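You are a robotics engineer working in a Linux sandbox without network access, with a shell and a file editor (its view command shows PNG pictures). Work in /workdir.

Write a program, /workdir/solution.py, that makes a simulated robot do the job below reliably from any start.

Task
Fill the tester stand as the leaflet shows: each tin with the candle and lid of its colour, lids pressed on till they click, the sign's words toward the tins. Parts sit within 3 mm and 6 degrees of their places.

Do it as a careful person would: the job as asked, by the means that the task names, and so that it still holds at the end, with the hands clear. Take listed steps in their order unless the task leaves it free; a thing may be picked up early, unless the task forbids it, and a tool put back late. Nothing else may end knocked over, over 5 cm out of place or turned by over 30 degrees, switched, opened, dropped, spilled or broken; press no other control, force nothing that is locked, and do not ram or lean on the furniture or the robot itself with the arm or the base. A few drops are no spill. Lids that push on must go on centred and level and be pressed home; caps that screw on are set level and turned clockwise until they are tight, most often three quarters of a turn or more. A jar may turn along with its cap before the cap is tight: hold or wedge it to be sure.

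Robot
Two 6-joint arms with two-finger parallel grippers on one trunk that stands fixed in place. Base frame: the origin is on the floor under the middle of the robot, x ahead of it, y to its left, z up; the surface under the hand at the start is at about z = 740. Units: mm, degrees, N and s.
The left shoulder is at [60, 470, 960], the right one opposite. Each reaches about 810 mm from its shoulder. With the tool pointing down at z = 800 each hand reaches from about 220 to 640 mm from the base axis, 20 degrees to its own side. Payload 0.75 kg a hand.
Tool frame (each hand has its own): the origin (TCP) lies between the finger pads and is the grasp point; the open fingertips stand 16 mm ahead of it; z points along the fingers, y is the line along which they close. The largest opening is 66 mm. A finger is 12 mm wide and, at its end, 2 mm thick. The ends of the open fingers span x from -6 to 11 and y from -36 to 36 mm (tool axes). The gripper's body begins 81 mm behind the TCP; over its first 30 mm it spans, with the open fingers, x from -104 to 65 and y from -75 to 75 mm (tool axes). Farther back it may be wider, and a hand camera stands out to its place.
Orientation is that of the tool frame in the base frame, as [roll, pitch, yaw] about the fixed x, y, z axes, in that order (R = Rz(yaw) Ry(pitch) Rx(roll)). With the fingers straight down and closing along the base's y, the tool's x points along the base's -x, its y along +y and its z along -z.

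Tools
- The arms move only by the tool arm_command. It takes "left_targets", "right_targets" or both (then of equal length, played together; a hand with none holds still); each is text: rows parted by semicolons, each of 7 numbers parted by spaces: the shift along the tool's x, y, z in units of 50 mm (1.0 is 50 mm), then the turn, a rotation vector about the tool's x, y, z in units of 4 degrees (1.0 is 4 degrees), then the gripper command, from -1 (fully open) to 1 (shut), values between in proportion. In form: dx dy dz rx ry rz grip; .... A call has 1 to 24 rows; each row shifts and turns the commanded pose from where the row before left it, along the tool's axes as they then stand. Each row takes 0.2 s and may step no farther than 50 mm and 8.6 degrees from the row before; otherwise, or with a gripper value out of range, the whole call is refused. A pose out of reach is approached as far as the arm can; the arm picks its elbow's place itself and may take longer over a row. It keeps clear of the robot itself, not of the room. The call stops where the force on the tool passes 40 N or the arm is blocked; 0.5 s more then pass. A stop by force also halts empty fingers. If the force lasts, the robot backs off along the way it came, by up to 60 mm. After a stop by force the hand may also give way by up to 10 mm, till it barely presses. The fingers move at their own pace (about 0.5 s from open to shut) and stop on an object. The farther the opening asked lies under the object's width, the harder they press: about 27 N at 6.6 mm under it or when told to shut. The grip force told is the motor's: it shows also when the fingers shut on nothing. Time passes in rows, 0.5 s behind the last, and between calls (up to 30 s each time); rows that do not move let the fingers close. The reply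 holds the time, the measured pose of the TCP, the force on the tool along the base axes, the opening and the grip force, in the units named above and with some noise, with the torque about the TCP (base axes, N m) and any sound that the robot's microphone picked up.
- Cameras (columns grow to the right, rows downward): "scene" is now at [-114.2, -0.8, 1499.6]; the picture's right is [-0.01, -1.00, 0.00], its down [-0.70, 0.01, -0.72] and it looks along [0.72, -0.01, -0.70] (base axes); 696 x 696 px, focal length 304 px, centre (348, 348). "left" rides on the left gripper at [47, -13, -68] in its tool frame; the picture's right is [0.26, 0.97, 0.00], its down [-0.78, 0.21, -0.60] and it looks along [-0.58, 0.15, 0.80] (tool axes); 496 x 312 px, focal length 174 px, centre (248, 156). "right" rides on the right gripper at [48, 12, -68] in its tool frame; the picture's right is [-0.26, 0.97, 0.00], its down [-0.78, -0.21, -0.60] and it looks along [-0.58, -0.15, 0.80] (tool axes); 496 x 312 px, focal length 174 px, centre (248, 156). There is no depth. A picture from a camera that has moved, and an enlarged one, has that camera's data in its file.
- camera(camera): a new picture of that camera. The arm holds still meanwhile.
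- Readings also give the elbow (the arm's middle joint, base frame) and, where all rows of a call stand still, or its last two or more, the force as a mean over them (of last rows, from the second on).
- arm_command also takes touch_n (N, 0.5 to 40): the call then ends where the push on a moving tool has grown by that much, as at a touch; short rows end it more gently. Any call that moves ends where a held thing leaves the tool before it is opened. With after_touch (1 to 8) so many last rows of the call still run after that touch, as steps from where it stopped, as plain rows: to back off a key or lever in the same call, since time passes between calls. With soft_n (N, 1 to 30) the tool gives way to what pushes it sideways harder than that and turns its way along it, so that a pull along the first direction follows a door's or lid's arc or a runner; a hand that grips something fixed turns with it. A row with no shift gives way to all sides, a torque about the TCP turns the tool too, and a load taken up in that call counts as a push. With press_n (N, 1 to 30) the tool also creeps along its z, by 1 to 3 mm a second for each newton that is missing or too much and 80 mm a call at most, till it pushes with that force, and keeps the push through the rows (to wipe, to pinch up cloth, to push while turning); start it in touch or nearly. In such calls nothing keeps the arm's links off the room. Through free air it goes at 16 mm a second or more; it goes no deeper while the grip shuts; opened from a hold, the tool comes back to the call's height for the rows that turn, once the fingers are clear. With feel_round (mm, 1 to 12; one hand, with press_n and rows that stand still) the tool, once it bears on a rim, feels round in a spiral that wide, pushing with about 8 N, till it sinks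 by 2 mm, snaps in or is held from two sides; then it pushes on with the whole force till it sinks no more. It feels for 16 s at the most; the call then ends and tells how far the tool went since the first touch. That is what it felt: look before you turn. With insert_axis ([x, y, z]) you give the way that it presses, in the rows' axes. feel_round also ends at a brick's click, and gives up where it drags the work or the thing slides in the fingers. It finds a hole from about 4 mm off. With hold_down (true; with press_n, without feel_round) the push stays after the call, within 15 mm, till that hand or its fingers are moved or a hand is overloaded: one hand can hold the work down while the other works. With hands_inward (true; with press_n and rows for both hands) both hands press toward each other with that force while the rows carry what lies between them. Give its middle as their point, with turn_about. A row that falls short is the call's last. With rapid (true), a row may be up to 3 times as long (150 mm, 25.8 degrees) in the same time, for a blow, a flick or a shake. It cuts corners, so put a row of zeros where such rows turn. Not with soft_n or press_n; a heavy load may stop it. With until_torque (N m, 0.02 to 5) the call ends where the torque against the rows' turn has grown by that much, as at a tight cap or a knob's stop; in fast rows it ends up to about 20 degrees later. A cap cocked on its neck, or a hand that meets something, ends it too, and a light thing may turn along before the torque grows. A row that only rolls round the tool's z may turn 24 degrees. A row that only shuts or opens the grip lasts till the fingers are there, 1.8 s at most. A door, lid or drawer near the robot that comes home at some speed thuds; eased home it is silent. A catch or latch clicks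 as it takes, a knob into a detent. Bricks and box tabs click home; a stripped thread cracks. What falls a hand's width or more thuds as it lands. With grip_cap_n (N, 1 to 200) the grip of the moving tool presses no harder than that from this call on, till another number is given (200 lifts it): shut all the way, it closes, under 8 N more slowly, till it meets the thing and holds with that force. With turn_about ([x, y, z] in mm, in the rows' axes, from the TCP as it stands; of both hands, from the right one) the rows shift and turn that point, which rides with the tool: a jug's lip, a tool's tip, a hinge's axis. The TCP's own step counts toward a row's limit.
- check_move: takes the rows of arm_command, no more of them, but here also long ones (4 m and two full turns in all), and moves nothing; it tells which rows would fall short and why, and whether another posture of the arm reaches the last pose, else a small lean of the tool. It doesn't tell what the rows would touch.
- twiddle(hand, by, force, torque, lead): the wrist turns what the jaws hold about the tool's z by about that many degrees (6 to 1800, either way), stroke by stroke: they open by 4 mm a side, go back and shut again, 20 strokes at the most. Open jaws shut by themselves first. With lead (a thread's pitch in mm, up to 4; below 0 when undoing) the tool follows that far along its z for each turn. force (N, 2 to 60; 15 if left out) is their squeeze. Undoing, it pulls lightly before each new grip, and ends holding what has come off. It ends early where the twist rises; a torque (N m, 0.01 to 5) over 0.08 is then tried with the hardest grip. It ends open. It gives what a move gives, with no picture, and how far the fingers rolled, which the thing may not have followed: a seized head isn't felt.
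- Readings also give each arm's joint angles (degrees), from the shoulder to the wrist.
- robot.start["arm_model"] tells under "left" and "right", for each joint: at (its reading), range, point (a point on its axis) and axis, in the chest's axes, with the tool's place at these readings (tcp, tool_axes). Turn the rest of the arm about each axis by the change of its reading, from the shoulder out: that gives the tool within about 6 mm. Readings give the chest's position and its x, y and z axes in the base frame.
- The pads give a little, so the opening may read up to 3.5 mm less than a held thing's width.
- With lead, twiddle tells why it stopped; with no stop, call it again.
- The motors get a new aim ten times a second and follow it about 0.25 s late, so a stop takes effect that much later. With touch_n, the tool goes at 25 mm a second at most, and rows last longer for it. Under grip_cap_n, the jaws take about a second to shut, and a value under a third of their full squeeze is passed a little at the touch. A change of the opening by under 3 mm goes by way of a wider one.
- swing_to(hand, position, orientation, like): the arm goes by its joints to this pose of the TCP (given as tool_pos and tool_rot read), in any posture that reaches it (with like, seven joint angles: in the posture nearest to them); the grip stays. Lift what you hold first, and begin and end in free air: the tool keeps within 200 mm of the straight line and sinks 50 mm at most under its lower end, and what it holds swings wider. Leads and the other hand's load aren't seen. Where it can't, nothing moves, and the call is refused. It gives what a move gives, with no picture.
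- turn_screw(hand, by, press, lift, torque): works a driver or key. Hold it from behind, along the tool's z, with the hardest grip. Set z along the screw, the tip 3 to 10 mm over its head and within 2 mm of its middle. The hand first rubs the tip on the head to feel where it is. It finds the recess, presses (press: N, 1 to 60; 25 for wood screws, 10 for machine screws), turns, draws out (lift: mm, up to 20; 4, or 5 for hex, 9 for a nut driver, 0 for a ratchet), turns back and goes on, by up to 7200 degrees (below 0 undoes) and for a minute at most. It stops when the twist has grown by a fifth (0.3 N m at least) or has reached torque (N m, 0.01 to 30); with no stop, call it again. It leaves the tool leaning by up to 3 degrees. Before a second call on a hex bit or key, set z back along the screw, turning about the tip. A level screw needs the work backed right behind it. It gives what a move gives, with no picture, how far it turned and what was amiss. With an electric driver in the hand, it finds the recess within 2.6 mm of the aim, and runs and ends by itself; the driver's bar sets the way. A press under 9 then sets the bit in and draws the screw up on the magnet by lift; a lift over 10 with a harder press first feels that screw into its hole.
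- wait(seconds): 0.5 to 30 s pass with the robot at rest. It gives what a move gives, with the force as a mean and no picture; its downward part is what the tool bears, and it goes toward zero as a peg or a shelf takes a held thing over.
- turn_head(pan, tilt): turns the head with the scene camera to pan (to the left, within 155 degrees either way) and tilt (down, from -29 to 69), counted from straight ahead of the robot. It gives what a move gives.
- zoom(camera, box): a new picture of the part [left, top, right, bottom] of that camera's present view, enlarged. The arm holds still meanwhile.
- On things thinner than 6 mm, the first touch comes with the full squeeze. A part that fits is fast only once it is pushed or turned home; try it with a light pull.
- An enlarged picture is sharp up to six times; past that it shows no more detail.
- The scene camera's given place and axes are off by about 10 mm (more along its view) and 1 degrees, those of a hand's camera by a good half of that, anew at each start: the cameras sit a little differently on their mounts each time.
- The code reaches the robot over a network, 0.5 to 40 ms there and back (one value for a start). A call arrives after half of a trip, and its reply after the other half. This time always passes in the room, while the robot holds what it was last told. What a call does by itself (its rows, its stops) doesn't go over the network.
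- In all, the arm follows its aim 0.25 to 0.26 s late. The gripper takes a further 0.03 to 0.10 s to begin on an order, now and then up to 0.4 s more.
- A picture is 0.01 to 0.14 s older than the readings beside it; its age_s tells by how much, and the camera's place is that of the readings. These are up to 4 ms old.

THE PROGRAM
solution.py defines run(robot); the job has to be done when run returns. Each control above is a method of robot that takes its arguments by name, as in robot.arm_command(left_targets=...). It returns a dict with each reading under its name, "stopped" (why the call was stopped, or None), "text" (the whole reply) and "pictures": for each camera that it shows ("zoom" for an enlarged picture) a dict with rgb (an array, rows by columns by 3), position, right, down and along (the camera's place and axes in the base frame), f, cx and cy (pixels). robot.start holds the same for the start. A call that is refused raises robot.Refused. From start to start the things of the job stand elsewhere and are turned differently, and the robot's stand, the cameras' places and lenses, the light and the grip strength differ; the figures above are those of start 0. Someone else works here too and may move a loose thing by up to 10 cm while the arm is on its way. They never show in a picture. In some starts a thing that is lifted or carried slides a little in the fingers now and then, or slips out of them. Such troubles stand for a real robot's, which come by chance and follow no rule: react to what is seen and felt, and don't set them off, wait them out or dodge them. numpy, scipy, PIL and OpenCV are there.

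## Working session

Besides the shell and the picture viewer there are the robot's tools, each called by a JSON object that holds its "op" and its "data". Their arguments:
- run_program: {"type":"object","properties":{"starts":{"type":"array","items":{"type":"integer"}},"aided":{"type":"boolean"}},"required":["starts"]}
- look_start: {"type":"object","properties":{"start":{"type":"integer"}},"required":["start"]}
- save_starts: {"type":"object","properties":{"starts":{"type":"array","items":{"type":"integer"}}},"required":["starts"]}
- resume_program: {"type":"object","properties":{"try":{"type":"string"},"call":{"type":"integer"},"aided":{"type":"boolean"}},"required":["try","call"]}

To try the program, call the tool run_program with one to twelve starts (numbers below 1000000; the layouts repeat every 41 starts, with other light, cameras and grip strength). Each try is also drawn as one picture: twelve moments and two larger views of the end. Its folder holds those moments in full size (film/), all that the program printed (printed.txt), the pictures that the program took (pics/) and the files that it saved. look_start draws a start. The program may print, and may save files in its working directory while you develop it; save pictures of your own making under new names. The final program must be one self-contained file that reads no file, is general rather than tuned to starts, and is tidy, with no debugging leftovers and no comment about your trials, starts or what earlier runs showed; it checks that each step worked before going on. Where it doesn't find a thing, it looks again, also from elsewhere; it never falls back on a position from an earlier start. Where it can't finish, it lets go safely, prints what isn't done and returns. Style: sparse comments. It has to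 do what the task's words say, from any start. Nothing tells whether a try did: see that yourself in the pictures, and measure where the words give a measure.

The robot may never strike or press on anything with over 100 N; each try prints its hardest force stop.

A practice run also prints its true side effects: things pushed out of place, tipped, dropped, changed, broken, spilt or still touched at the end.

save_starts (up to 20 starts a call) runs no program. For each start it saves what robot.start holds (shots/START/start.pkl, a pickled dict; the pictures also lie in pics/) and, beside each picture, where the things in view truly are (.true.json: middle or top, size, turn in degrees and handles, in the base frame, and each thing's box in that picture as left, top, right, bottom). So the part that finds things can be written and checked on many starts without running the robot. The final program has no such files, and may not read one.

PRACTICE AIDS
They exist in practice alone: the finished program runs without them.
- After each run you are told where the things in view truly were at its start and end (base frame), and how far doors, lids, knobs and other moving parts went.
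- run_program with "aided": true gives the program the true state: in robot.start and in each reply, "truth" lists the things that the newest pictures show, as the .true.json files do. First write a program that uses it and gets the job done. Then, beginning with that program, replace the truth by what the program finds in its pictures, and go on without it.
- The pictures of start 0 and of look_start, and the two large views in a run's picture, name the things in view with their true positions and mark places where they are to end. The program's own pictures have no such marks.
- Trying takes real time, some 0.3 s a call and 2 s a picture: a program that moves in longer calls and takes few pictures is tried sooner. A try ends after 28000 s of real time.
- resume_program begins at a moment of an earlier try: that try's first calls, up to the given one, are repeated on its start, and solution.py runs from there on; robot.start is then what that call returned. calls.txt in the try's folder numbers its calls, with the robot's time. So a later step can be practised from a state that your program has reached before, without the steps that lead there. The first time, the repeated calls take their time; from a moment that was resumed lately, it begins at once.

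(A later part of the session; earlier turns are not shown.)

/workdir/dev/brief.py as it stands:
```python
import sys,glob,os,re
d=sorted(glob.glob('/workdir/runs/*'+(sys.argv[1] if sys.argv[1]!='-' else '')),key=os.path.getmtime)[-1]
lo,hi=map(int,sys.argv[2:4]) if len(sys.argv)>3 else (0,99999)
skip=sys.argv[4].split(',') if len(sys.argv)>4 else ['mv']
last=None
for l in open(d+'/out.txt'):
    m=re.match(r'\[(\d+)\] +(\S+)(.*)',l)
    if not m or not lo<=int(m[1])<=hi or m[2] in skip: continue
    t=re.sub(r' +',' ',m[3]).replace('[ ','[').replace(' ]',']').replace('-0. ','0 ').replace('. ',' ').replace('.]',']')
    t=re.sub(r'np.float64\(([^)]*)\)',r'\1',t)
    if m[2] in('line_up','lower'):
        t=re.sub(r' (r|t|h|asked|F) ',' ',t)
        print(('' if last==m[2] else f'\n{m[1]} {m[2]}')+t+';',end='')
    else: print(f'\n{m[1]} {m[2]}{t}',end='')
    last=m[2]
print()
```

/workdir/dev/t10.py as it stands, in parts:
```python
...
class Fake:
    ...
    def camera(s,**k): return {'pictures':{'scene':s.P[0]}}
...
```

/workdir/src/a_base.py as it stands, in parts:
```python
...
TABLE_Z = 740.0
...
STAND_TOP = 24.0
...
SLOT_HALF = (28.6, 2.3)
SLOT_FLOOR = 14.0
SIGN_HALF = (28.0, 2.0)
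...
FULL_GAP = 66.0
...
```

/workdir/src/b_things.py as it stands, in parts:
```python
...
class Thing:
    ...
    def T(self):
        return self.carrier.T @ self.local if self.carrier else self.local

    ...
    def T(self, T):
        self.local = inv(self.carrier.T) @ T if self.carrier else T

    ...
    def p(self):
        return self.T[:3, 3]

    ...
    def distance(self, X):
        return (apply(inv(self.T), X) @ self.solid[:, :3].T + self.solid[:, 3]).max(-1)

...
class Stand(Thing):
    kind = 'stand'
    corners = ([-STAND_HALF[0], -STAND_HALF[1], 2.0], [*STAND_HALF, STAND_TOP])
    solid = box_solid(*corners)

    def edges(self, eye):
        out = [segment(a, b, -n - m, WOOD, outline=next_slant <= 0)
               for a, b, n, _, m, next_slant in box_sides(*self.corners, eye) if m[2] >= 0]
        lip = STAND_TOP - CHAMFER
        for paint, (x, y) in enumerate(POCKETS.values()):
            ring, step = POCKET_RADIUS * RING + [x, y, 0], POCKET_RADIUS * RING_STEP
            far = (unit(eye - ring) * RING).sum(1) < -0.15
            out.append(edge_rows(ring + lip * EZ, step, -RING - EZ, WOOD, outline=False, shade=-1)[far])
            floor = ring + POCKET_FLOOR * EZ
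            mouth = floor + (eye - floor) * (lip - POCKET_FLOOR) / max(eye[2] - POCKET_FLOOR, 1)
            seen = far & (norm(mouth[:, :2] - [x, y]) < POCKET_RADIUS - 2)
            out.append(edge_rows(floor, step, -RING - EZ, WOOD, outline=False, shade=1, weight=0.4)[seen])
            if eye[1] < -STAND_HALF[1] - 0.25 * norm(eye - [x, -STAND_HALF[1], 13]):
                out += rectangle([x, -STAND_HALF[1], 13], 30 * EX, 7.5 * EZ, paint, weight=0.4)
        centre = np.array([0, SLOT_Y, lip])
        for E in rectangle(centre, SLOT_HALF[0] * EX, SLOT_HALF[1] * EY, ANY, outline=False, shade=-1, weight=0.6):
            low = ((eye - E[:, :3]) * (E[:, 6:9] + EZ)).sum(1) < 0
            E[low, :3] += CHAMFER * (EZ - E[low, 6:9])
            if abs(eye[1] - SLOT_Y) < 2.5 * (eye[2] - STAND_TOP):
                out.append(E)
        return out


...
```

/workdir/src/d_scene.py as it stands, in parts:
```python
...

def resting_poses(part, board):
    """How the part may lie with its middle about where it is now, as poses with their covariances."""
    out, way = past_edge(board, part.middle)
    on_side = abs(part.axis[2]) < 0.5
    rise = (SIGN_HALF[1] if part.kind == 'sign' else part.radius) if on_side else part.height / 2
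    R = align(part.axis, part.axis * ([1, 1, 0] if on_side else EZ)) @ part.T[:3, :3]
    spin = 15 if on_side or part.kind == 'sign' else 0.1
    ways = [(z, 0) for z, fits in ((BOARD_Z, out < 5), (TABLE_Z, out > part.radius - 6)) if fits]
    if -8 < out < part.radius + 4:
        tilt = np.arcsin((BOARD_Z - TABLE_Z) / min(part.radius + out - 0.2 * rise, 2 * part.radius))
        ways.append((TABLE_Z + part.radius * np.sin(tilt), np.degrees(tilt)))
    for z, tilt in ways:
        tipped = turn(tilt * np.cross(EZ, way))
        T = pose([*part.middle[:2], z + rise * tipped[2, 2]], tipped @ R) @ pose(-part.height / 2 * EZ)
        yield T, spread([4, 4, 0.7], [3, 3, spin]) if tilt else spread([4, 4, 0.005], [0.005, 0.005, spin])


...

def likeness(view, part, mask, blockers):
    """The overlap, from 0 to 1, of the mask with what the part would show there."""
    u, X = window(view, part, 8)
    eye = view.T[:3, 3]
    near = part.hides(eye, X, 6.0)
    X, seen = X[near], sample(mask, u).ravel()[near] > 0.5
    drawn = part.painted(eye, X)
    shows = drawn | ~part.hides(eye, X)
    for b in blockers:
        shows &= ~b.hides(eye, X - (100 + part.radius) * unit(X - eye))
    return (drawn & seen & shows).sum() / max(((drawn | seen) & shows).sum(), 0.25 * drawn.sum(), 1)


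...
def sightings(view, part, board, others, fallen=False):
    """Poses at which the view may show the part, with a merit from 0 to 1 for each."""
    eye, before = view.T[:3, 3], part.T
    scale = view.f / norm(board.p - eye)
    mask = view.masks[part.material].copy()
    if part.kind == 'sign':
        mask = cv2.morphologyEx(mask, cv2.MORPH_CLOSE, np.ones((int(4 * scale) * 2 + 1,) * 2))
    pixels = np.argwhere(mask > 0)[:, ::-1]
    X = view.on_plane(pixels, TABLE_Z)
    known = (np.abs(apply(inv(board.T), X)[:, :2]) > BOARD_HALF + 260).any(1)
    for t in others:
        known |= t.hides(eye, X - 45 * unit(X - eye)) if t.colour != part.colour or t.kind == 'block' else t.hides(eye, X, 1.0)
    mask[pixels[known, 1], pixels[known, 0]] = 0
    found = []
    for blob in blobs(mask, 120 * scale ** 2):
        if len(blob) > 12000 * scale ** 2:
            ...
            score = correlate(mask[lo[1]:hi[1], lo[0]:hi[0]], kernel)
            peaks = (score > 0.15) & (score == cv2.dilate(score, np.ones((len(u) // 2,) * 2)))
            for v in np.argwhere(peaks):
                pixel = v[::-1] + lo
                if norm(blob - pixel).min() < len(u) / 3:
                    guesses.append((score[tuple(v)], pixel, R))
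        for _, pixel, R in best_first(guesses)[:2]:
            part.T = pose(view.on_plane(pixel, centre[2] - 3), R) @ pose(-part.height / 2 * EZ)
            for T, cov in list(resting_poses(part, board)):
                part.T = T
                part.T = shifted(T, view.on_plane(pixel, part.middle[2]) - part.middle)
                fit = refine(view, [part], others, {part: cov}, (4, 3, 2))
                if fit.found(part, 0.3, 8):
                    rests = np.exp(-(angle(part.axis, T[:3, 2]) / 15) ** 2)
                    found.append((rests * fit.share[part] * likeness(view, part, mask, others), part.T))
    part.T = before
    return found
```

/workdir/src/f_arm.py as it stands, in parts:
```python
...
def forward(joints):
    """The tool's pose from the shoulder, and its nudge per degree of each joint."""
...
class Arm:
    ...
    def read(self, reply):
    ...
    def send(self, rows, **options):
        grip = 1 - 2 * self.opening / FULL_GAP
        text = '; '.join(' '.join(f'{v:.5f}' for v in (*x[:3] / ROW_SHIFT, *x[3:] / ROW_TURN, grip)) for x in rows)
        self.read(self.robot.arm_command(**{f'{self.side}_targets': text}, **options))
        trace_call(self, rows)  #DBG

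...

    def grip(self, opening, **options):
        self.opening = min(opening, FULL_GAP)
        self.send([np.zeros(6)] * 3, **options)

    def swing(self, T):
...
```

```bash
cd /workdir; cat dev/p_arm4.py; sed -n 28,34p runs/019_start3/calls.txt | cut -c1-200; python3 dev/brief.py 019_start20 0 150 mv,mount,survey,like,inspect,found,held,look | cut -c1-260 | head -60
```

```text
def run(robot):
    robot=Counted(robot)
    hands=[Hand(robot,s) for s in ('left','right')]
    for h in hands: h.swing(h.home)
    job=Job(robot,hands); h=hands[1]; job.use(h); kit=job.kit
    p=kit.stand.p+[0,0,75]; hd=h.heading(p); h.travel(pose(p,leaning(hd,20))); h.look(kit.stand); R=turn(hd*EZ); T0=h.tool; seen=T0; LOG=[]
    for name,d,seq in (('tan',[0,1.2,0],[1]*4+[-1]*7+[1]*5),('rad',[2.5,0,0],[-1]*2+[1]*6+[-1]*5),('z',[0,0,6],[-1]*2+[1]*7+[-1]*6)):
        for s in seq:
            h.drive([inverse(shifted(forward(h.command)[0],R@d*s))])
            v=h.picture(); v.T=h.tool@h.mount
            fit=refine(v,kit.landmarks()[:2],h.blockers(h.tool),{v:spread(3,1)},(5,3,2,2,2)); seen=v.T@inv(h.mount)
            P=[4,0,70]; e=(apply(seen,P)-apply(h.tool,P))@R
            print(name,s,'read',((apply(h.tool,P)-apply(T0,P))@R).round(1),'seen-read',e.round(1),(offset(seen,h.tool)[3:]@R).round(1))
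28 34.9 s camera
29 35.7 s arm_command
30 36.6 s arm_command
31 37.4 s arm_command
32 38.1 s arm_command
33 39.0 s arm_command
34 40.0 s arm_command

4 find_stand [0.9, 0.9, 0.9, 0.9, 0.56]
11 PICK sign right 10
16 line_up 0.4 -0.7 6.7; -0.6 0.1 -1.5; -0.6 0.1 23.2; -0.1 0.2 15.9; 1.5 0.4 9.4; -0.4 0.4 1.9; -0.4 0.6 -0.6;
23 gripped 2.9 [-0.13 0 -0.36]
25 PUT sign False
30 line_up -0.2 -0.3 7.7; 0.6 -0.1 3.2; -0.1 -0.1 -0.6;
33 lower 0.2 -0.2 12.9 11.9 2.7; 0.6 -0.6 12.7 8.4 5.7;
35 lowered 12.7 
38 line_up 0.5 0.1 9.7; 0.7 0.0 6.7; -0.5 -0.1 0.7;
41 lower 0.9 0.1 14.4 13.2 -0.2; 1.6 -0.1 13.5 9.7 4.6;
43 lowered 13.5 
46 line_up -0.2 -0.4 8.1; -0.0 -0.2 4.6; 0.2 -0.0 0.4;
49 lower -0.2 0.1 13.5 12.9 1.6; 0.5 -0.4 13.6 9.4 5.8;
51 lowered 13.6 
54 line_up 0.1 -0.3 8.8; -0.0 -0.3 4.9; 0.6 -0.1 0.2;
57 lower 0.6 -0.0 13.5 12.7 2.1; 1.2 -0.0 13.4 9.2 5.5;
59 lowered 13.4 
62 line_up 1.7 0.4 12.6; -0.4 0.4 8.4; -1.1 0.4 3.7; -0.1 -0.5 -0.1;
66 lower -0.4 -0.6 12.3 12.4 2.9; -0.4 -1.7 11.6 8.8 9.3;
68 lowered 11.6 
69 SETBACK the sign does not go in
73 PUT sign False
78 line_up -1.7 0.1 7.1; 0.2 0.1 3.2; -0.7 -0.1 0.3;
81 lower -0.9 0.1 13.0 12.8 1.7; -0.0 -0.6 13.1 9.3 5.4;
83 lowered 13.1 
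86 line_up -0.1 0.4 9.4; -0.5 0.4 4.2; 0.2 0.1 0.4;
89 lower 0.2 -0.2 13.3 12.9 3.1; 0.7 -0.4 13.2 9.4 6.7;
91 lowered 13.2 
94 line_up 0.8 0.5 7.5; 0.3 0.2 3.1; 0.2 0.2 -0.7;
97 lower -0.2 0.4 12.8 11.8 1.8; 1.3 0.1 12.9 8.3 4.6;
99 lowered 12.9 
102 line_up 0.5 0.3 9.2; 0.9 0.3 5.0; -0.2 -0.5 -0.3;
105 lower -0.7 -1.1 12.2 12.2 1.6; -0.1 -1.7 12.3 8.7 5.0;
107 lowered 12.3 
110 line_up 1.1 -0.1 7.8; 1.2 0.2 4.7; -0.3 0.2 -0.4;
113 lower 0.1 0.3 12.0 12.1 1.2; 0.2 -1.1 8.6 8.5 0.3; 0.6 -0.9 6.5 5.0 1.5; -0.4 -0.8 0.9 1.5 1.0; 0.2 -0.8 -1.4 -2.6 2.1; 1.0 -1.2 -1.5 -5.2 4.4;
119 lowered -1.5 
122 PICK sign right 40
128 line_up -0.2 0.3 7.4; 0.1 0.1 0.4; 0.1 0.1 25.1; 0.1 0.5 18.3; -0.6 0.2 9.7; 0.8 -0.2 2.5; 0.5 -0.1 0.4;
135 gripped 2.8 [-1.34 0 2.25]
137 PUT sign True
142 line_up -0.5 0.1 6.6; -0.7 -0.2 1.1;
144 lower -0.5 0.3 9.8 10.6 -0.7; 0.2 -0.2 8.4 6.3 1.6; 1.3 -0.6 7.4 2.8 0.5; 1.5 -1.2 2.2 -0.7 -0.0; 0.7 -1.2 -1.8 -4.2 -0.7; 1.5 -0.8 -4.9 -6.4 2.3;
149 lowered -4.9 
```

```bash
cd /workdir; cat > solution.py <<'E'
import numpy as np
from scipy.spatial.transform import Rotation
def run(robot):
    s=robot.start; side='right'
    R=Rotation.from_euler('xyz',s[side+'_tool_rot'],degrees=True).as_matrix()
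    print(s[side+'_tool_pos'],s[side+'_tool_rot'],s[side+'_ft_force'])
    r=robot.arm_command(right_targets='0 0 0 0 0 0 1;0 0 0 0 0 0 1',press_n=4,feel_round=3,insert_axis=(-R[2]).tolist())
    print(r['text'][:900])
    r=robot.camera(camera='right')
E
```

```text
(no output)
```

{"op": "resume_program", "data": {"try": "019_start3", "call": 48, "aided": true}}

```text
start 3: the program ran to its end; ended at 58 s after 2 calls; force stops 0; side effects: ts sign is still touched; picture: runs/021_start3/film.png
truly, at the start (base frame, mm): tester stand middle [540.0, -20.0, 761.0], turned -90.0 degrees; pink tester tin middle [417.0, 79.0, 767.0], turned -77.0 degrees; pink tester candle middle [334.0, 160.0, 755.0], turned 7.0 degrees; purple tester tin middle [633.0, -95.0, 767.0], turned 173.0 degrees; purple tester candle middle [610.0, 289.0, 764.0], turned -165.0 degrees; green tester tin middle [639.0, 194.0, 767.0], turned 148.0 degrees; green tester candle middle [502.0, 309.0, 760.0], turned -132.0 degrees; scent sign middle [465.0, -188.0, 786.0], turned -90.0 degrees; pink tester lid middle [448.0, -383.0, 746.0], turned -102.0 degrees; purple tester lid middle [435.0, -43.0, 755.0], turned 35.0 degrees; green tester lid middle [371.0, -157.0, 752.0], turned 75.0 degrees; grey kit board middle [515.0, -20.0, 752.0], turned -90.0 degrees
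truly, at the end (base frame, mm): tester stand middle [536.0, -24.0, 761.0], turned -91.0 degrees; pink tester tin middle [417.0, 79.0, 767.0], turned -77.0 degrees; pink tester candle middle [334.0, 160.0, 755.0], turned 7.0 degrees; purple tester tin middle [633.0, -95.0, 767.0], turned 173.0 degrees; purple tester candle middle [610.0, 289.0, 764.0], turned -165.0 degrees; green tester tin middle [639.0, 194.0, 767.0], turned 148.0 degrees; green tester candle middle [502.0, 309.0, 760.0], turned -132.0 degrees; scent sign middle [571.0, -24.0, 794.0], turned -91.0 degrees; purple tester lid middle [435.0, -43.0, 755.0], turned 35.0 degrees; green tester lid middle [371.0, -157.0, 752.0], turned 75.0 degrees; grey kit board middle [515.0, -20.0, 752.0], turned -90.0 degrees; tester stand leaflet middle [826.0, -38.0, 873.0], turned -89.0 degrees; purple t-shirt middle [565.0, 652.0, 773.0], its own corners (two of the hem, then the upper outer ends) [[539.0, 608.0, 775.0], [530.0, 631.0, 741.0], [572.0, 692.0, 741.0], [590.0, 535.0, 751.0]], the middle of its top edge [628.0, 645.0, 742.0], 18% lying open
truly, parts that move: brown shipping carton left bottom flap turns from 90 (shut) to 0 (open) degrees: 0 at the start, 0 to 0 on the way, 0 at the end; brown shipping carton front bottom flap turns from 90 (shut) to 0 (open) degrees: 0 at the start, 0 to 0 on the way, 0 at the end; brown shipping carton left wall turns from 90 (shut) to 0 (open) degrees: 2 at the start, 2 to 2 on the way, 2 at the end
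[561.9, -25.7, 832.3] [175.5, 48.4, 175.0] [0.2, -0.1, 2.5]
clock: 57.9
left_tool_pos: [299.0, 599.8, 994.7]
left_tool_rot: [-179.5, -0.9, 179.9]
left_ft_force: [1.4, -0.2, 1.0]
left_mean force: [1.03, 0.52, -0.23]
left_moment: [-0.07, 0.09, 0.04]
left_finger_gap: 65.9
left_grasp_force: 0.1
left_joint angles: [-28.5, -14.2, 0.0, 117.9, 0.0, 77.3, -28.6]
left_elbow: [47.4, 462.0, 1265.2]
right_tool_pos: [562.0, -27.4, 817.4]
right_tool_rot: [175.6, 49.6, 175.0]
right_ft_force: [-2.9, -3.9, 1.1]
right_mean force: [-2.28, -3.02, 4.76]
right_moment: [0.15, -0.08, 0.07]
right_finger_gap: 54.9
right_grasp_force: 24.3
right_joint angles: [51.6, 58.6, 0.0, 54.8, -55.7, 45.7, 87.8]
right_elbow: [235.6, -243.8, 1066.3]
right joints allow a turn about the tool's z of: [80.0, -260.0]
the right tool went since the first touch: [-0.5, -1.5, -12.3]
chest position: [-0.2, 0.1, 960.1]
chest axes: [[1.0, 0.0, 0.0], [0.0, 1.0, 0.0], [0.0, 0.0, 1.0]]
head pan, tilt:
```

```bash
cd /workdir; cat > solution.py <<'E'
import numpy as np
from scipy.spatial.transform import Rotation
def run(robot):
    s=robot.start; side='right'
    R=Rotation.from_euler('xyz',s[side+'_tool_rot'],degrees=True).as_matrix()
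    def show(r): print(r['clock'],r[side+'_tool_pos'],r[side+'_tool_rot'],r[side+'_ft_force'],{k:v for k,v in r.items() if v and not k.startswith(('left','right','chest','head','clock','text','pictures','truth'))})
    show(s)
    r=robot.arm_command(right_targets='0 0 0 0 0 0 1;0 0 0 0 0 0 1',press_n=4,feel_round=3,insert_axis=(-R[2]).tolist())
    show(r)
    show(robot.arm_command(right_targets='0 0 0 0 0 0 1;0 0 0 0 0 0 1'))
    u=R[2]*2/50
    for k in range(3): show(robot.arm_command(right_targets='%f %f %f 0 0 0 1'%tuple(u)))
E
```

```text
(no output)
```

{"op": "resume_program", "data": {"try": "019_start20", "call": 32, "aided": true}}

```text
start 20: the program ran to its end; ended at 54 s after 5 calls; force stops 0; side effects: ts sign is still touched; picture: runs/022_start20/film.png
truly, at the start (base frame, mm): tester stand middle [550.0, -8.0, 761.0], turned 21.0 degrees; pink tester tin middle [657.0, 158.0, 764.0], turned 179.0 degrees; pink tester candle middle [625.0, 287.0, 764.0], turned 33.0 degrees; purple tester tin middle [361.0, 218.0, 763.0], turned 131.0 degrees; purple tester candle middle [495.0, 456.0, 755.0], turned -120.0 degrees; green tester tin middle [525.0, 263.0, 767.0], turned 103.0 degrees; green tester candle middle [336.0, 59.0, 755.0], turned -175.0 degrees; scent sign middle [465.0, -138.0, 786.0], turned -90.0 degrees; pink tester lid middle [469.0, -211.0, 755.0], turned -178.0 degrees; purple tester lid middle [536.0, 132.0, 755.0], turned -140.0 degrees; green tester lid middle [516.0, -366.0, 746.0], turned -150.0 degrees; grey kit board middle [515.0, 30.0, 752.0], turned -90.0 degrees
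truly, at the end (base frame, mm): tester stand middle [550.0, -8.0, 761.0], turned 21.0 degrees; pink tester tin middle [657.0, 158.0, 764.0], turned 179.0 degrees; pink tester candle middle [625.0, 287.0, 764.0], turned 33.0 degrees; purple tester tin middle [361.0, 218.0, 763.0], turned 131.0 degrees; purple tester candle middle [495.0, 456.0, 755.0], turned -120.0 degrees; green tester tin middle [525.0, 263.0, 767.0], turned 103.0 degrees; green tester candle middle [336.0, 59.0, 755.0], turned -175.0 degrees; scent sign middle [464.0, -140.0, 788.0], turned 91.0 degrees; pink tester lid middle [469.0, -211.0, 755.0], turned -178.0 degrees; purple tester lid middle [536.0, 132.0, 755.0], turned -140.0 degrees; green tester lid middle [516.0, -366.0, 746.0], turned -150.0 degrees; grey kit board middle [515.0, 30.0, 752.0], turned -90.0 degrees; tester stand leaflet middle [799.0, -30.0, 873.0], turned -89.0 degrees; purple t-shirt middle [565.0, 702.0, 773.0], its own corners (two of the hem, then the upper outer ends) [[539.0, 658.0, 775.0], [530.0, 681.0, 741.0], [572.0, 742.0, 741.0], [590.0, 585.0, 751.0]], the middle of its top edge [628.0, 695.0, 742.0], 18% lying open
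truly, parts that move: brown shipping carton left bottom flap turns from 90 (shut) to 0 (open) degrees: 0 at the start, 0 to 0 on the way, 0 at the end; brown shipping carton front bottom flap turns from 90 (shut) to 0 (open) degrees: 0 at the start, 0 to 0 on the way, 0 at the end; brown shipping carton left wall turns from 90 (shut) to 0 (open) degrees: 2 at the start, 2 to 2 on the way, 2 at the end
42.8 [465.8, -143.9, 832.3] [-178.3, 9.9, 92.0] [1.0, 0.6, 0.5] {'arm_model': {'left': {'at': [41.62, 11.89, 0.0, 83.18, 0.05, 85.59, 41.51], 'range': [[-175.0, 175.0], [-104.0, 70.0], [0.0, 0.0], [2.0, 178.0], [-175.0, 175.0], [-105.0, 126.0], [-175.0, 175.0]], 'point': [[60.0, 470.0, -48.0], [60.0, 470.0, 0.0], [60.0, 470.0, 0.0], [149.8, 390.3, 281.3], [298.7, 257.9, 263.6], [373.2, 191.8, 254.8], [372.2, 192.5, 150.1]], 'axis': [[0.0, 0.0, -1.0], [0.6641, 0.7476, 0.0], [0.0, 0.0, 0.0], [0.6641, 0.7476, 0.0], [-0.7447, 0.6615, 0.0883], [0.6641, 0.7477, -0.0009], [0.0091, -0.0069, 0.9999]], 'slides': [False, False, False, False, False, False, False], 'tcp': [371.4, 193.2, 55.1], 'tool_axes': [[-1.0, 0.0009, 0.0083], [0.001, 1.0, 0.0069], [-0.0083, 0.0069, -0.9999]]}, 'right': {'at': [59.7, 9.29, 0.0, 71.35, 0.07, 99.98, 59.59], 'range': [[-175.0, 175.0], [-104.0, 70.0], [0.0, 0.0], [2.0, 178.0], [-175.0, 175.0], [-105.0, 126.0], [-175.0, 175.0]], 'point': [[60.0, -470.0, -48.1], [60.0, -470.0, 0.0], [60.0, -470.0, 0.0], [114.1, -377.5, 286.5], [213.6, -207.1, 319.0], [263.4, -121.9, 335.3], [262.7, -122.8, 230.5]], 'axis': [[0.0, 0.0, 1.0], [-0.8634, 0.5045, 0.0], [0.0, 0.0, 0.0], [-0.8634, 0.5045, 0.0], [0.4978, 0.8519, 0.1627], [-0.8635, 0.5043, 0.0012], [-0.0065, -0.0086, -0.9999]], 'slides': [False, False, False, False, False, False, False], 'tcp': [262.2, -123.6, 135.6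], 'tool_axes': [[-1.0, -0.0013, 0.0057], [-0.0014, 1.0, -0.0086], [-0.0057, -0.0086, -0.9999]]}}}
51.1 [466.3, -146.6, 817.2] [-178.9, 9.9, 91.2] [-1.9, -1.9, 2.0] {'stopped': 'stopped in row 2 (right hand): it sank and bears again, or is held from two sides; the commanded pose is now the measured one', 'the right tool went since the first touch': [0.1, -2.9, -12.4], 'stopped in row 2 (right hand)': 'it sank and bears again, or is held from two sides; the commanded pose is now the measured one'}
52.1 [466.3, -146.6, 817.3] [-178.8, 9.8, 91.2] [-2.0, -2.7, 0.3] {}
52.8 [466.3, -146.7, 817.3] [-178.8, 9.8, 91.2] [-0.7, -0.1, -0.4] {}
53.5 [466.2, -147.1, 817.4] [-178.7, 9.9, 91.1] [-0.9, -0.6, -0.4] {}
54.3 [465.9, -147.5, 817.7] [-178.6, 10.0, 91.1] [-0.2, -0.9, -2.1] {}
```

{"op": "resume_program", "data": {"try": "019_start20", "call": 48, "aided": true}}

```text
start 20: the program ran to its end; ended at 71 s after 5 calls; force stops 0; side effects: ts sign is still touched; picture: runs/023_start20/film.png
truly, at the start (base frame, mm): tester stand middle [550.0, -8.0, 761.0], turned 21.0 degrees; pink tester tin middle [657.0, 158.0, 764.0], turned 179.0 degrees; pink tester candle middle [625.0, 287.0, 764.0], turned 33.0 degrees; purple tester tin middle [361.0, 218.0, 763.0], turned 131.0 degrees; purple tester candle middle [495.0, 456.0, 755.0], turned -120.0 degrees; green tester tin middle [525.0, 263.0, 767.0], turned 103.0 degrees; green tester candle middle [336.0, 59.0, 755.0], turned -175.0 degrees; scent sign middle [465.0, -138.0, 786.0], turned -90.0 degrees; pink tester lid middle [469.0, -211.0, 755.0], turned -178.0 degrees; purple tester lid middle [536.0, 132.0, 755.0], turned -140.0 degrees; green tester lid middle [516.0, -366.0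, 746.0], turned -150.0 degrees; grey kit board middle [515.0, 30.0, 752.0], turned -90.0 degrees
truly, at the end (base frame, mm): tester stand middle [550.0, -8.0, 761.0], turned 21.0 degrees; pink tester tin middle [657.0, 158.0, 764.0], turned 179.0 degrees; pink tester candle middle [625.0, 287.0, 764.0], turned 33.0 degrees; purple tester tin middle [361.0, 218.0, 763.0], turned 131.0 degrees; purple tester candle middle [495.0, 456.0, 755.0], turned -120.0 degrees; green tester tin middle [525.0, 263.0, 767.0], turned 103.0 degrees; green tester candle middle [336.0, 59.0, 755.0], turned -175.0 degrees; scent sign middle [465.0, -137.0, 796.0], turned 91.0 degrees; pink tester lid middle [469.0, -211.0, 755.0], turned -178.0 degrees; purple tester lid middle [536.0, 132.0, 755.0], turned -140.0 degrees; green tester lid middle [516.0, -366.0, 746.0], turned -150.0 degrees; grey kit board middle [515.0, 30.0, 752.0], turned -90.0 degrees; tester stand leaflet middle [799.0, -30.0, 873.0], turned -89.0 degrees; purple t-shirt middle [565.0, 702.0, 773.0], its own corners (two of the hem, then the upper outer ends) [[539.0, 658.0, 775.0], [530.0, 681.0, 741.0], [572.0, 742.0, 741.0], [590.0, 585.0, 751.0]], the middle of its top edge [628.0, 695.0, 742.0], 18% lying open
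56.1 [465.9, -143.0, 832.9] [-178.2, 10.2, 91.8] [0.2, -0.1, 0.3] {'arm_model': {'left': {'at': [41.62, 11.89, 0.0, 83.18, 0.05, 85.59, 41.51], 'range': [[-175.0, 175.0], [-104.0, 70.0], [0.0, 0.0], [2.0, 178.0], [-175.0, 175.0], [-105.0, 126.0], [-175.0, 175.0]], 'point': [[60.0, 470.0, -48.0], [60.0, 470.0, 0.0], [60.0, 470.0, 0.0], [149.8, 390.3, 281.3], [298.7, 257.9, 263.6], [373.2, 191.8, 254.8], [372.2, 192.5, 150.1]], 'axis': [[0.0, 0.0, -1.0], [0.6641, 0.7476, 0.0], [0.0, 0.0, 0.0], [0.6641, 0.7476, 0.0], [-0.7447, 0.6615, 0.0883], [0.6641, 0.7477, -0.0009], [0.0091, -0.0069, 0.9999]], 'slides': [False, False, False, False, False, False, False], 'tcp': [371.4, 193.2, 55.1], 'tool_axes': [[-1.0, 0.0009, 0.0083], [0.001, 1.0, 0.0069], [-0.0083, 0.0069, -0.9999]]}, 'right': {'at': [59.7, 9.29, 0.0, 71.35, 0.07, 99.98, 59.59], 'range': [[-175.0, 175.0], [-104.0, 70.0], [0.0, 0.0], [2.0, 178.0], [-175.0, 175.0], [-105.0, 126.0], [-175.0, 175.0]], 'point': [[60.0, -470.0, -48.1], [60.0, -470.0, 0.0], [60.0, -470.0, 0.0], [114.1, -377.5, 286.5], [213.6, -207.1, 319.0], [263.4, -121.9, 335.3], [262.7, -122.8, 230.5]], 'axis': [[0.0, 0.0, 1.0], [-0.8634, 0.5045, 0.0], [0.0, 0.0, 0.0], [-0.8634, 0.5045, 0.0], [0.4978, 0.8519, 0.1627], [-0.8635, 0.5043, 0.0012], [-0.0065, -0.0086, -0.9999]], 'slides': [False, False, False, False, False, False, False], 'tcp': [262.2, -123.6, 135.6], 'tool_axes': [[-1.0, -0.0013, 0.0057], [-0.0014, 1.0, -0.0086], [-0.0057, -0.0086, -0.9999]]}}}
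67.5 [468.4, -146.7, 824.6] [-177.6, 10.3, 91.9] [-3.3, -2.3, 1.4] {'stopped': 'stopped in row 2 (right hand): it sank and bears again, or is held from two sides; the commanded pose is now the measured one', 'the right tool went since the first touch': [2.0, -4.7, -5.8], 'stopped in row 2 (right hand)': 'it sank and bears again, or is held from two sides; the commanded pose is now the measured one'}
68.4 [468.3, -146.7, 824.7] [-177.5, 10.3, 91.9] [-3.2, -2.8, -0.4] {}
69.2 [468.2, -146.6, 824.7] [-177.5, 10.3, 91.9] [-0.4, 1.0, 0.1] {}
69.9 [468.0, -146.7, 824.7] [-177.5, 10.3, 91.9] [0.5, -0.4, -1.4] {}
70.6 [467.7, -147.0, 824.9] [-177.4, 10.4, 91.9] [1.2, 1.0, -1.6] {}
```

{"op": "resume_program", "data": {"try": "019_start3", "call": 29, "aided": true}}

```text
start 3: the program ran to its end; ended at 44 s after 5 calls; force stops 0; side effects: ts sign is still touched; picture: runs/024_start3/film.png
truly, at the start (base frame, mm): tester stand middle [540.0, -20.0, 761.0], turned -90.0 degrees; pink tester tin middle [417.0, 79.0, 767.0], turned -77.0 degrees; pink tester candle middle [334.0, 160.0, 755.0], turned 7.0 degrees; purple tester tin middle [633.0, -95.0, 767.0], turned 173.0 degrees; purple tester candle middle [610.0, 289.0, 764.0], turned -165.0 degrees; green tester tin middle [639.0, 194.0, 767.0], turned 148.0 degrees; green tester candle middle [502.0, 309.0, 760.0], turned -132.0 degrees; scent sign middle [465.0, -188.0, 786.0], turned -90.0 degrees; pink tester lid middle [448.0, -383.0, 746.0], turned -102.0 degrees; purple tester lid middle [435.0, -43.0, 755.0], turned 35.0 degrees; green tester lid middle [371.0, -157.0, 752.0], turned 75.0 degrees; grey kit board middle [515.0, -20.0, 752.0], turned -90.0 degrees
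truly, at the end (base frame, mm): tester stand middle [539.0, -21.0, 761.0], turned -90.0 degrees; pink tester tin middle [417.0, 79.0, 767.0], turned -77.0 degrees; pink tester candle middle [334.0, 160.0, 755.0], turned 7.0 degrees; purple tester tin middle [633.0, -95.0, 767.0], turned 173.0 degrees; purple tester candle middle [610.0, 289.0, 764.0], turned -165.0 degrees; green tester tin middle [639.0, 194.0, 767.0], turned 148.0 degrees; green tester candle middle [502.0, 309.0, 760.0], turned -132.0 degrees; scent sign middle [575.0, -20.0, 794.0], turned -90.0 degrees; purple tester lid middle [435.0, -43.0, 755.0], turned 35.0 degrees; green tester lid middle [371.0, -157.0, 752.0], turned 75.0 degrees; grey kit board middle [515.0, -20.0, 752.0], turned -90.0 degrees; tester stand leaflet middle [826.0, -38.0, 873.0], turned -89.0 degrees; purple t-shirt middle [565.0, 652.0, 773.0], its own corners (two of the hem, then the upper outer ends) [[539.0, 608.0, 775.0], [530.0, 631.0, 741.0], [572.0, 692.0, 741.0], [590.0, 535.0, 751.0]], the middle of its top edge [628.0, 645.0, 742.0], 18% lying open
truly, parts that move: brown shipping carton left bottom flap turns from 90 (shut) to 0 (open) degrees: 0 at the start, 0 to 0 on the way, 0 at the end; brown shipping carton front bottom flap turns from 90 (shut) to 0 (open) degrees: 0 at the start, 0 to 0 on the way, 0 at the end; brown shipping carton left wall turns from 90 (shut) to 0 (open) degrees: 2 at the start, 2 to 2 on the way, 2 at the end
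35.7 [566.3, -20.4, 837.6] [175.9, 47.7, 176.2] [-5.4, -7.1, 2.1] {'arm_model': {'left': {'at': [42.06, 13.33, 0.0, 80.66, 0.1, 86.68, 41.98], 'range': [[-175.0, 175.0], [-104.0, 70.0], [0.0, 0.0], [2.0, 178.0], [-175.0, 175.0], [-105.0, 126.0], [-175.0, 175.0]], 'point': [[60.0, 470.0, -48.0], [60.0, 470.0, 0.0], [60.0, 470.0, 0.0], [154.4, 384.8, 278.2], [302.5, 251.2, 264.3], [376.6, 184.3, 257.3], [375.5, 185.0, 152.6]], 'axis': [[0.0, 0.0, -1.0], [0.6699, 0.7424, 0.0], [0.0, 0.0, 0.0], [0.6699, 0.7424, 0.0], [-0.7406, 0.6683, 0.0696], [0.6699, 0.7425, -0.0017], [0.0098, -0.0066, 0.9999]], 'slides': [False, False, False, False, False, False, False], 'tcp': [374.7, 185.7, 57.6], 'tool_axes': [[-1.0, 0.0005, 0.009], [0.0005, 1.0, 0.0066], [-0.009, 0.0066, -0.9999]]}, 'right': {'at': [50.85, 11.26, 0.0, 77.53, 0.08, 91.72, 50.68], 'range': [[-175.0, 175.0], [-104.0, 70.0], [0.0, 0.0], [2.0, 178.0], [-175.0, 175.0], [-105.0, 126.0], [-175.0, 175.0]], 'point': [[60.0, -470.0, -48.1], [60.0, -470.0, 0.0], [60.0, -470.0, 0.0], [133.9, -379.3, 282.6], [260.1, -224.2, 286.8], [323.2, -146.7, 288.9], [322.5, -147.3, 184.2]], 'axis': [[0.0, 0.0, 1.0], [-0.7755, 0.6314, 0.0], [0.0, 0.0, 0.0], [-0.7755, 0.6314, 0.0], [0.6312, 0.7753, 0.0211], [-0.7755, 0.6314, 0.0015], [-0.0068, -0.006, -1.0]], 'slides': [False, False, False, False, False, False, False], 'tcp': [322.0, -147.9, 89.2], 'tool_axes': [[-1.0, -0.0022, 0.006], [-0.0022, 1.0, -0.006], [-0.006, -0.006, -1.0]]}}}
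40.6 [567.8, -22.5, 818.0] [175.7, 48.1, 175.6] [-1.4, -0.4, 3.1] {'stopped': 'stopped in row 2 (right hand): it sank and bears again, or is held from two sides; the commanded pose is now the measured one', 'the right tool went since the first touch': [-0.3, -1.2, -12.1], 'stopped in row 2 (right hand)': 'it sank and bears again, or is held from two sides; the commanded pose is now the measured one'}
41.5 [567.8, -22.5, 818.1] [175.6, 48.1, 175.5] [-0.2, 0.7, 1.0] {}
42.2 [567.7, -22.5, 818.1] [175.6, 48.0, 175.5] [0.2, 0.4, 1.2] {}
43.0 [567.7, -22.6, 818.1] [175.5, 47.9, 175.4] [-2.6, -2.6, 0.8] {}
43.7 [567.6, -22.7, 818.2] [175.6, 47.8, 175.4] [2.7, 2.1, -0.4] {}
```

```bash
cd /workdir; python3 - <<'E'
import re
def sub(f,a,b,n=1):
    t=open('src/'+f).read(); assert t.count(a)>=1,(f,a); 
    if n==1: assert t.count(a)==1,(f,a,t.count(a))
    open('src/'+f,'w').write(t.replace(a,b))
sub('a_base.py','SLOT_FLOOR = 14.0','SLOT_FLOOR = 10.0')
sub('b_things.py',"""    kind = 'stand'
""","""    kind, height = 'stand', STAND_TOP
""")
sub('f_arm.py','''    def grip(self, opening, **options):
        self.opening = min(opening, FULL_GAP)
        self.send([np.zeros(6)] * 3, **options)
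''','''    def feel_in(self, way):
        """Lets the robot feel round for an opening and push on into it."""
        axis = way @ forward(self.command)[0][:3, :3]
        self.send([np.zeros(6)] * 2, press_n=4, feel_round=3, insert_axis=axis.tolist())
        self.command = self.joints

    def grip(self, opening):
        self.opening = min(opening, FULL_GAP)
        self.send([np.zeros(6)] * 3)
''')
sub('d_scene.py','''def resting_poses(part, board):''','''def resting_poses(part, board, others):''')
sub('d_scene.py','''    for z, tilt in ways:
        tipped''','''    ways += [(t.p[2] + t.height, 0) for t in others if t.height and t.distance(part.middle) < part.radius + 10]
    for z, tilt in ways:
        tipped''')
sub('d_scene.py','list(resting_poses(part, board))','list(resting_poses(part, board, others))')
sub('d_scene.py','''def likeness(view, part, mask, blockers):''','''def paint_mask(view, part):
    """Where the view has the part's colour; the sign's words count as black."""
    size = int(4 * view.f / (view.T[2, 3] - TABLE_Z) * -view.T[2, 2]) * 2 + 1 if part.kind == 'sign' else 1
    return cv2.morphologyEx(view.masks[part.material], cv2.MORPH_CLOSE, np.ones((size, size)))


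def likeness(view, part, mask, blockers):''')
sub('d_scene.py','''    mask = view.masks[part.material].copy()
    if part.kind == 'sign':
        mask = cv2.morphologyEx(mask, cv2.MORPH_CLOSE, np.ones((int(4 * scale) * 2 + 1,) * 2))
''','''    mask = paint_mask(view, part)
''')
E
python3 dev/brief.py 018_start2 0 999 mv,mount,inspect,found,held,look,line_up | cut -c1-330 | tail -48
```

```text
246 lower -0.5 -0.4 10.5 10.5 0.6; -0.2 -0.7 7.6 7.5 -0.8; 0.1 -0.5 4.6 4.5 0.4; 0.1 -0.3 2.5 1.5 0.2;
250 !! {'heard': 'snap'}
250 lower -0.5 -0.3 0.3 -1.5 3.1;
250 lowered 0.3 snap
253 CHECK pink lid True [0 -0.1 0.1] 0.0
254 survey board:0.99/246(0.1) stand:0.92/138(0.3) purple lid:1.00/16(0.4) green lid:0.98/42(0.3) sign:0.97/29(0.1) pink tin:0.00/0 purple tin:0.78/11 green tin:0.82/32 pink candle:0.00/0 purple candle:1.00/3 green candle:1.00/11 pink lid:0.00/0
254 like 0.90 0.91 0.58 0.56 0.47 0.51 0.85 0.78 0.86 0.91
261 PICK purple lid right 30
274 gripped 55.6 [-0.7 0 0.19]
276 PUT purple lid True
291 lower -0.6 -0.5 8.7 7.8 0.4; -0.8 -0.0 3.8 4.8 -0.7; -1.1 1.0 1.9 1.8 -0.0; -0.5 0.9 1.1 -1.2 1.9;
295 !! {'heard': 'snap'}
295 lower 0.2 1.0 0.7 -4.2 2.0;
296 lowered 0.7 snap
299 CHECK purple lid True [-1.1 0.8 0.1] 0.1
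300 survey board:0.99/224(0.1) stand:0.96/112(0.6) green lid:0.95/43(0.5) sign:1.00/29(1.0) pink tin:0.00/0 purple tin:0.00/0 green tin:0.00/0 pink candle:0.00/0 purple candle:0.00/0 green candle:0.00/0 pink lid:0.00/0 purple lid:0.00/0
300 like 0.90 0.60 0.56 0.47 0.51 0.85 0.78 0.86 0.91 0.90
300 PICK green lid right 17
313 gripped 55.8 [-1.57 0 1.04]
315 PUT green lid True
323 lower -0.3 -0.0 11.5 9.4 -0.1; 0.4 -0.1 8.8 6.4 -0.3; -0.0 -0.5 5.6 3.4 0.7; 0.3 -0.7 3.1 0.4 0.8; 0.3 -0.5 1.1 -2.6 1.6;
328 !! {'heard': 'snap'}
328 lower 0.3 -0.7 -0.4 -5.6 6.9;
329 lowered -0.4 snap
332 CHECK green lid True [-0.9 1 -0.7] 2.4
333 survey board:0.99/266(0.0) stand:0.93/165(0.4) sign:1.00/27(1.1) pink tin:0.00/0 purple tin:0.00/0 green tin:0.00/0 pink candle:0.00/0 purple candle:0.00/0 green candle:0.00/0 pink lid:0.00/0 purple lid:0.00/0 green lid:0.00/0
333 like 0.58 0.56 0.47 0.51 0.85 0.78 0.86 0.91 0.90 0.90
335 PICK sign left 45
351 gripped 2.9 [-0.22 0 1.17]
353 PUT sign True
357 SETBACK the sign is not in the fingers
361 survey board:0.99/337(0.0) stand:0.94/214(1.7) pink tin:0.00/0 purple tin:0.00/0 green tin:0.00/0 pink candle:0.00/0 purple candle:0.00/0 green candle:0.00/0 pink lid:0.00/0 purple lid:0.00/0 green lid:0.00/0
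361 like 0.56 0.47 0.51 0.85 0.78 0.86 0.91 0.90 0.90
361 SETBACK the sign is not in sight
362 survey board:0.99/337(0.0) stand:0.95/214(1.7) pink tin:0.00/0 purple tin:0.00/0 green tin:0.00/0 pink candle:0.00/0 purple candle:0.00/0 green candle:0.00/0 pink lid:0.00/0 purple lid:0.00/0 green lid:0.00/0
362 like 0.56 0.47 0.51 0.85 0.78 0.86 0.91 0.90 0.90
362 SETBACK the sign is not in sight
363 survey board:0.99/337(0.0) stand:0.94/214(1.7) pink tin:0.00/0 purple tin:0.00/0 green tin:0.00/0 pink candle:0.00/0 purple candle:0.00/0 green candle:0.00/0 pink lid:0.00/0 purple lid:0.00/0 green lid:0.00/0
363 like 0.56 0.47 0.51 0.85 0.78 0.86 0.91 0.90 0.90
363 SETBACK the sign is not in sight
364 survey board:0.99/337(0.0) stand:0.95/214(1.7) pink tin:0.00/0 purple tin:0.00/0 green tin:0.00/0 pink candle:0.00/0 purple candle:0.00/0 green candle:0.00/0 pink lid:0.00/0 purple lid:0.00/0 green lid:0.00/0
364 like 0.56 0.47 0.51 0.85 0.78 0.86 0.91 0.90 0.90
364 SETBACK the sign is not in sight
365 survey board:0.99/337(0.0) stand:0.94/214(1.7) pink tin:0.00/0 purple tin:0.00/0 green tin:0.00/0 pink candle:0.00/0 purple candle:0.00/0 green candle:0.00/0 pink lid:0.00/0 purple lid:0.00/0 green lid:0.00/0
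365 like 0.56 0.47 0.51 0.85 0.78 0.86 0.91 0.90 0.90
365 SETBACK the sign is not in sight
366 survey board:0.99/337(0.0) stand:0.94/214(1.7) pink tin:0.00/0 purple tin:0.00/0 green tin:0.00/0 pink candle:0.00/0 purple candle:0.00/0 green candle:0.00/0 pink lid:0.00/0 purple lid:0.00/0 green lid:0.00/0
366 like 0.56 0.47 0.51 0.85 0.78 0.86 0.91 0.90 0.90
```

```bash
cd /workdir; python3 dev/brief.py 018_start2 350 360 mount,inspect,found,line_up | cut -c1-250; python3 dev/brief.py 018_start3 0 999 mount,inspect,found,line_up | cut -c1-250 | tail -12
```

```text
350 look l [-0.8 0 -0.2 -0.1 0 0] 156 0.87 sign [-0.3 0.1 0 0 0 0.2] 48 0.67
351 gripped 2.9 [-0.22 0 1.17]
352 mv l [420.7 -124.2 821.8] err [-0.2 0.1 -7.1 0.6 0.3 -0] F [0 -1 -4] gap 2.9 .--++- lag [-0.01 -3.71 0 -0.35 -0.26 0.18] q [-54 60 -44 -35 41 53]
353 held [1.7 0.2 6.6 2.2 8.5 -1.7] [0.52, 0.53, 0.54] loose [-1.9 0.1 0.8 -0.3 -0.9 -0.2]
353 look l [0.2 0.1 0.1 0.1 0 0] 106 1.0
353 PUT sign True
354 mv l [528.4 56.3 855.7] err [0.2 0 -0.5 0.2 -0.2 -0] F [0 0 1] gap 2.9 +++--+ lag [0.22 -0.27 0.04 -0.59 -0.24 0.25] q [-31 45 -16 -62 46 96]
355 held [-2 6.7 -0.6 -11.7 -7.3 -7.3] [0.49, 0.46, 0.78] loose [-0.7 0.2 1.3 -0.3 -2.5 0.4]
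355 look l [0.8 0.8 -1.8 0 0.2 -0] 194 0.86 stand [0.3 -1.6 0 0 0 -0.2] 38 0.69
356 mv l [526.6 49.3 838.6] err [0 0.8 -3 0.1 -0.1 0] F [-8 5 1] gap 2.9 -+-++- lag [-0.18 -0.37 -0.88 -0.01 0.3 -0.5] q [-32 55 -37 -46 63 87]
357 SETBACK the sign is not in the fingers
358 mv l [526 49.2 866.4] err [-0.6 -0.2 -2.2 0.1 -0.2 0] F [0 0 -4] gap 2.9 .--++- lag [-0.12 -2.98 -1.16 0.01 0.54 -0.57] q [-32 53 -38 -44 65 84]
360 mv l [295 599.6 986.4] err [-0.9 -0.4 1.5 0.1 -0.3 0.3] F [1 1 2] gap 2.9 ++++-- lag [0.18 0.15 -0.07 -0.02 -0.41 0.12] q [25 -17 29 3 76 22]
247 mv l [503.9 318.4 780.8] err [0 0 0 0 0 0] F [-1 0 3] gap 65.6 ..... lag [-0.27 -0.19 -0.26 0.19 -0.34 -0.13] q [-17 30 12 -11 35 -24]
248 mv l [503.7 318 778.4] err [0 0 0 0 0 0] F [2 0 1] gap 65.6 ..... lag [-0.32 -0.21 0.19 0.16 -0.41 -0.16] q [-17 30 13 -11 34 -24]
249 mv l [500.9 317.4 774.9] err [0 0 0 0 0 0] F [1 0 3] gap 65.6 ..... lag [-0.27 -0.14 0.2 0.14 -0.47 -0.02] q [-17 30 13 -11 33 -24]
250 mv l [500.6 317.5 772.7] err [0 0 0 0 0 0] F [2 -1 3] gap 65.6 ..... lag [-0.24 -0.2 0.1 0.25 -0.28 -0.19] q [-17 30 14 -12 32 -24]
251 mv l [500 317.3 768.3] err [0 0 0 0 0 0] F [0 0 3] gap 65.6 ..... lag [-0.29 -0.2 -0.01 0.14 -0.35 -0.16] q [-17 31 14 -12 32 -24]
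252 mv l [498.2 314.9 764.3] err [0 0 0 0 0 0] F [-1 2 2] gap 65.6 ..... lag [-0.11 -0.12 -0.22 0.11 -0.43 -0.28] q [-17 31 14 -12 32 -24]
253 mv l [497.8 315.3 758.3] err [0 0 0 0 0 0] F [-3 1 2] gap 65.6 ..... lag [-0.1 -0.25 -0.47 0.15 -0.29 -0.05] q [-17 32 14 -12 31 -24]
254 look l [0 0 0.4 0 0 0.3] 135 0.85 green candle [-0.2 0.2 -0.1 0.3 0 0] 104 0.83
255 gripped 45.3 [-2.47 0 0.64]
256 mv l [501.7 321.6 790.7] err [2.8 0.2 4.7 0.2 -0.8 0.4] F [5 -1 -3] gap 0.0 +-+++- lag [0.19 -2.48 0 -0.45 0.24 0.55] q [-17 28 14 -10 34 -25]
257 SETBACK the green candle is not in the fingers
258 !! {'stopped': 'stopped in row 2 (left hand): the held thing left the tool; the commanded pose is now the measured one', 'stopped in row 2 (left hand)': 'the held thing left the tool; the commanded pose is now the measured one'}
```

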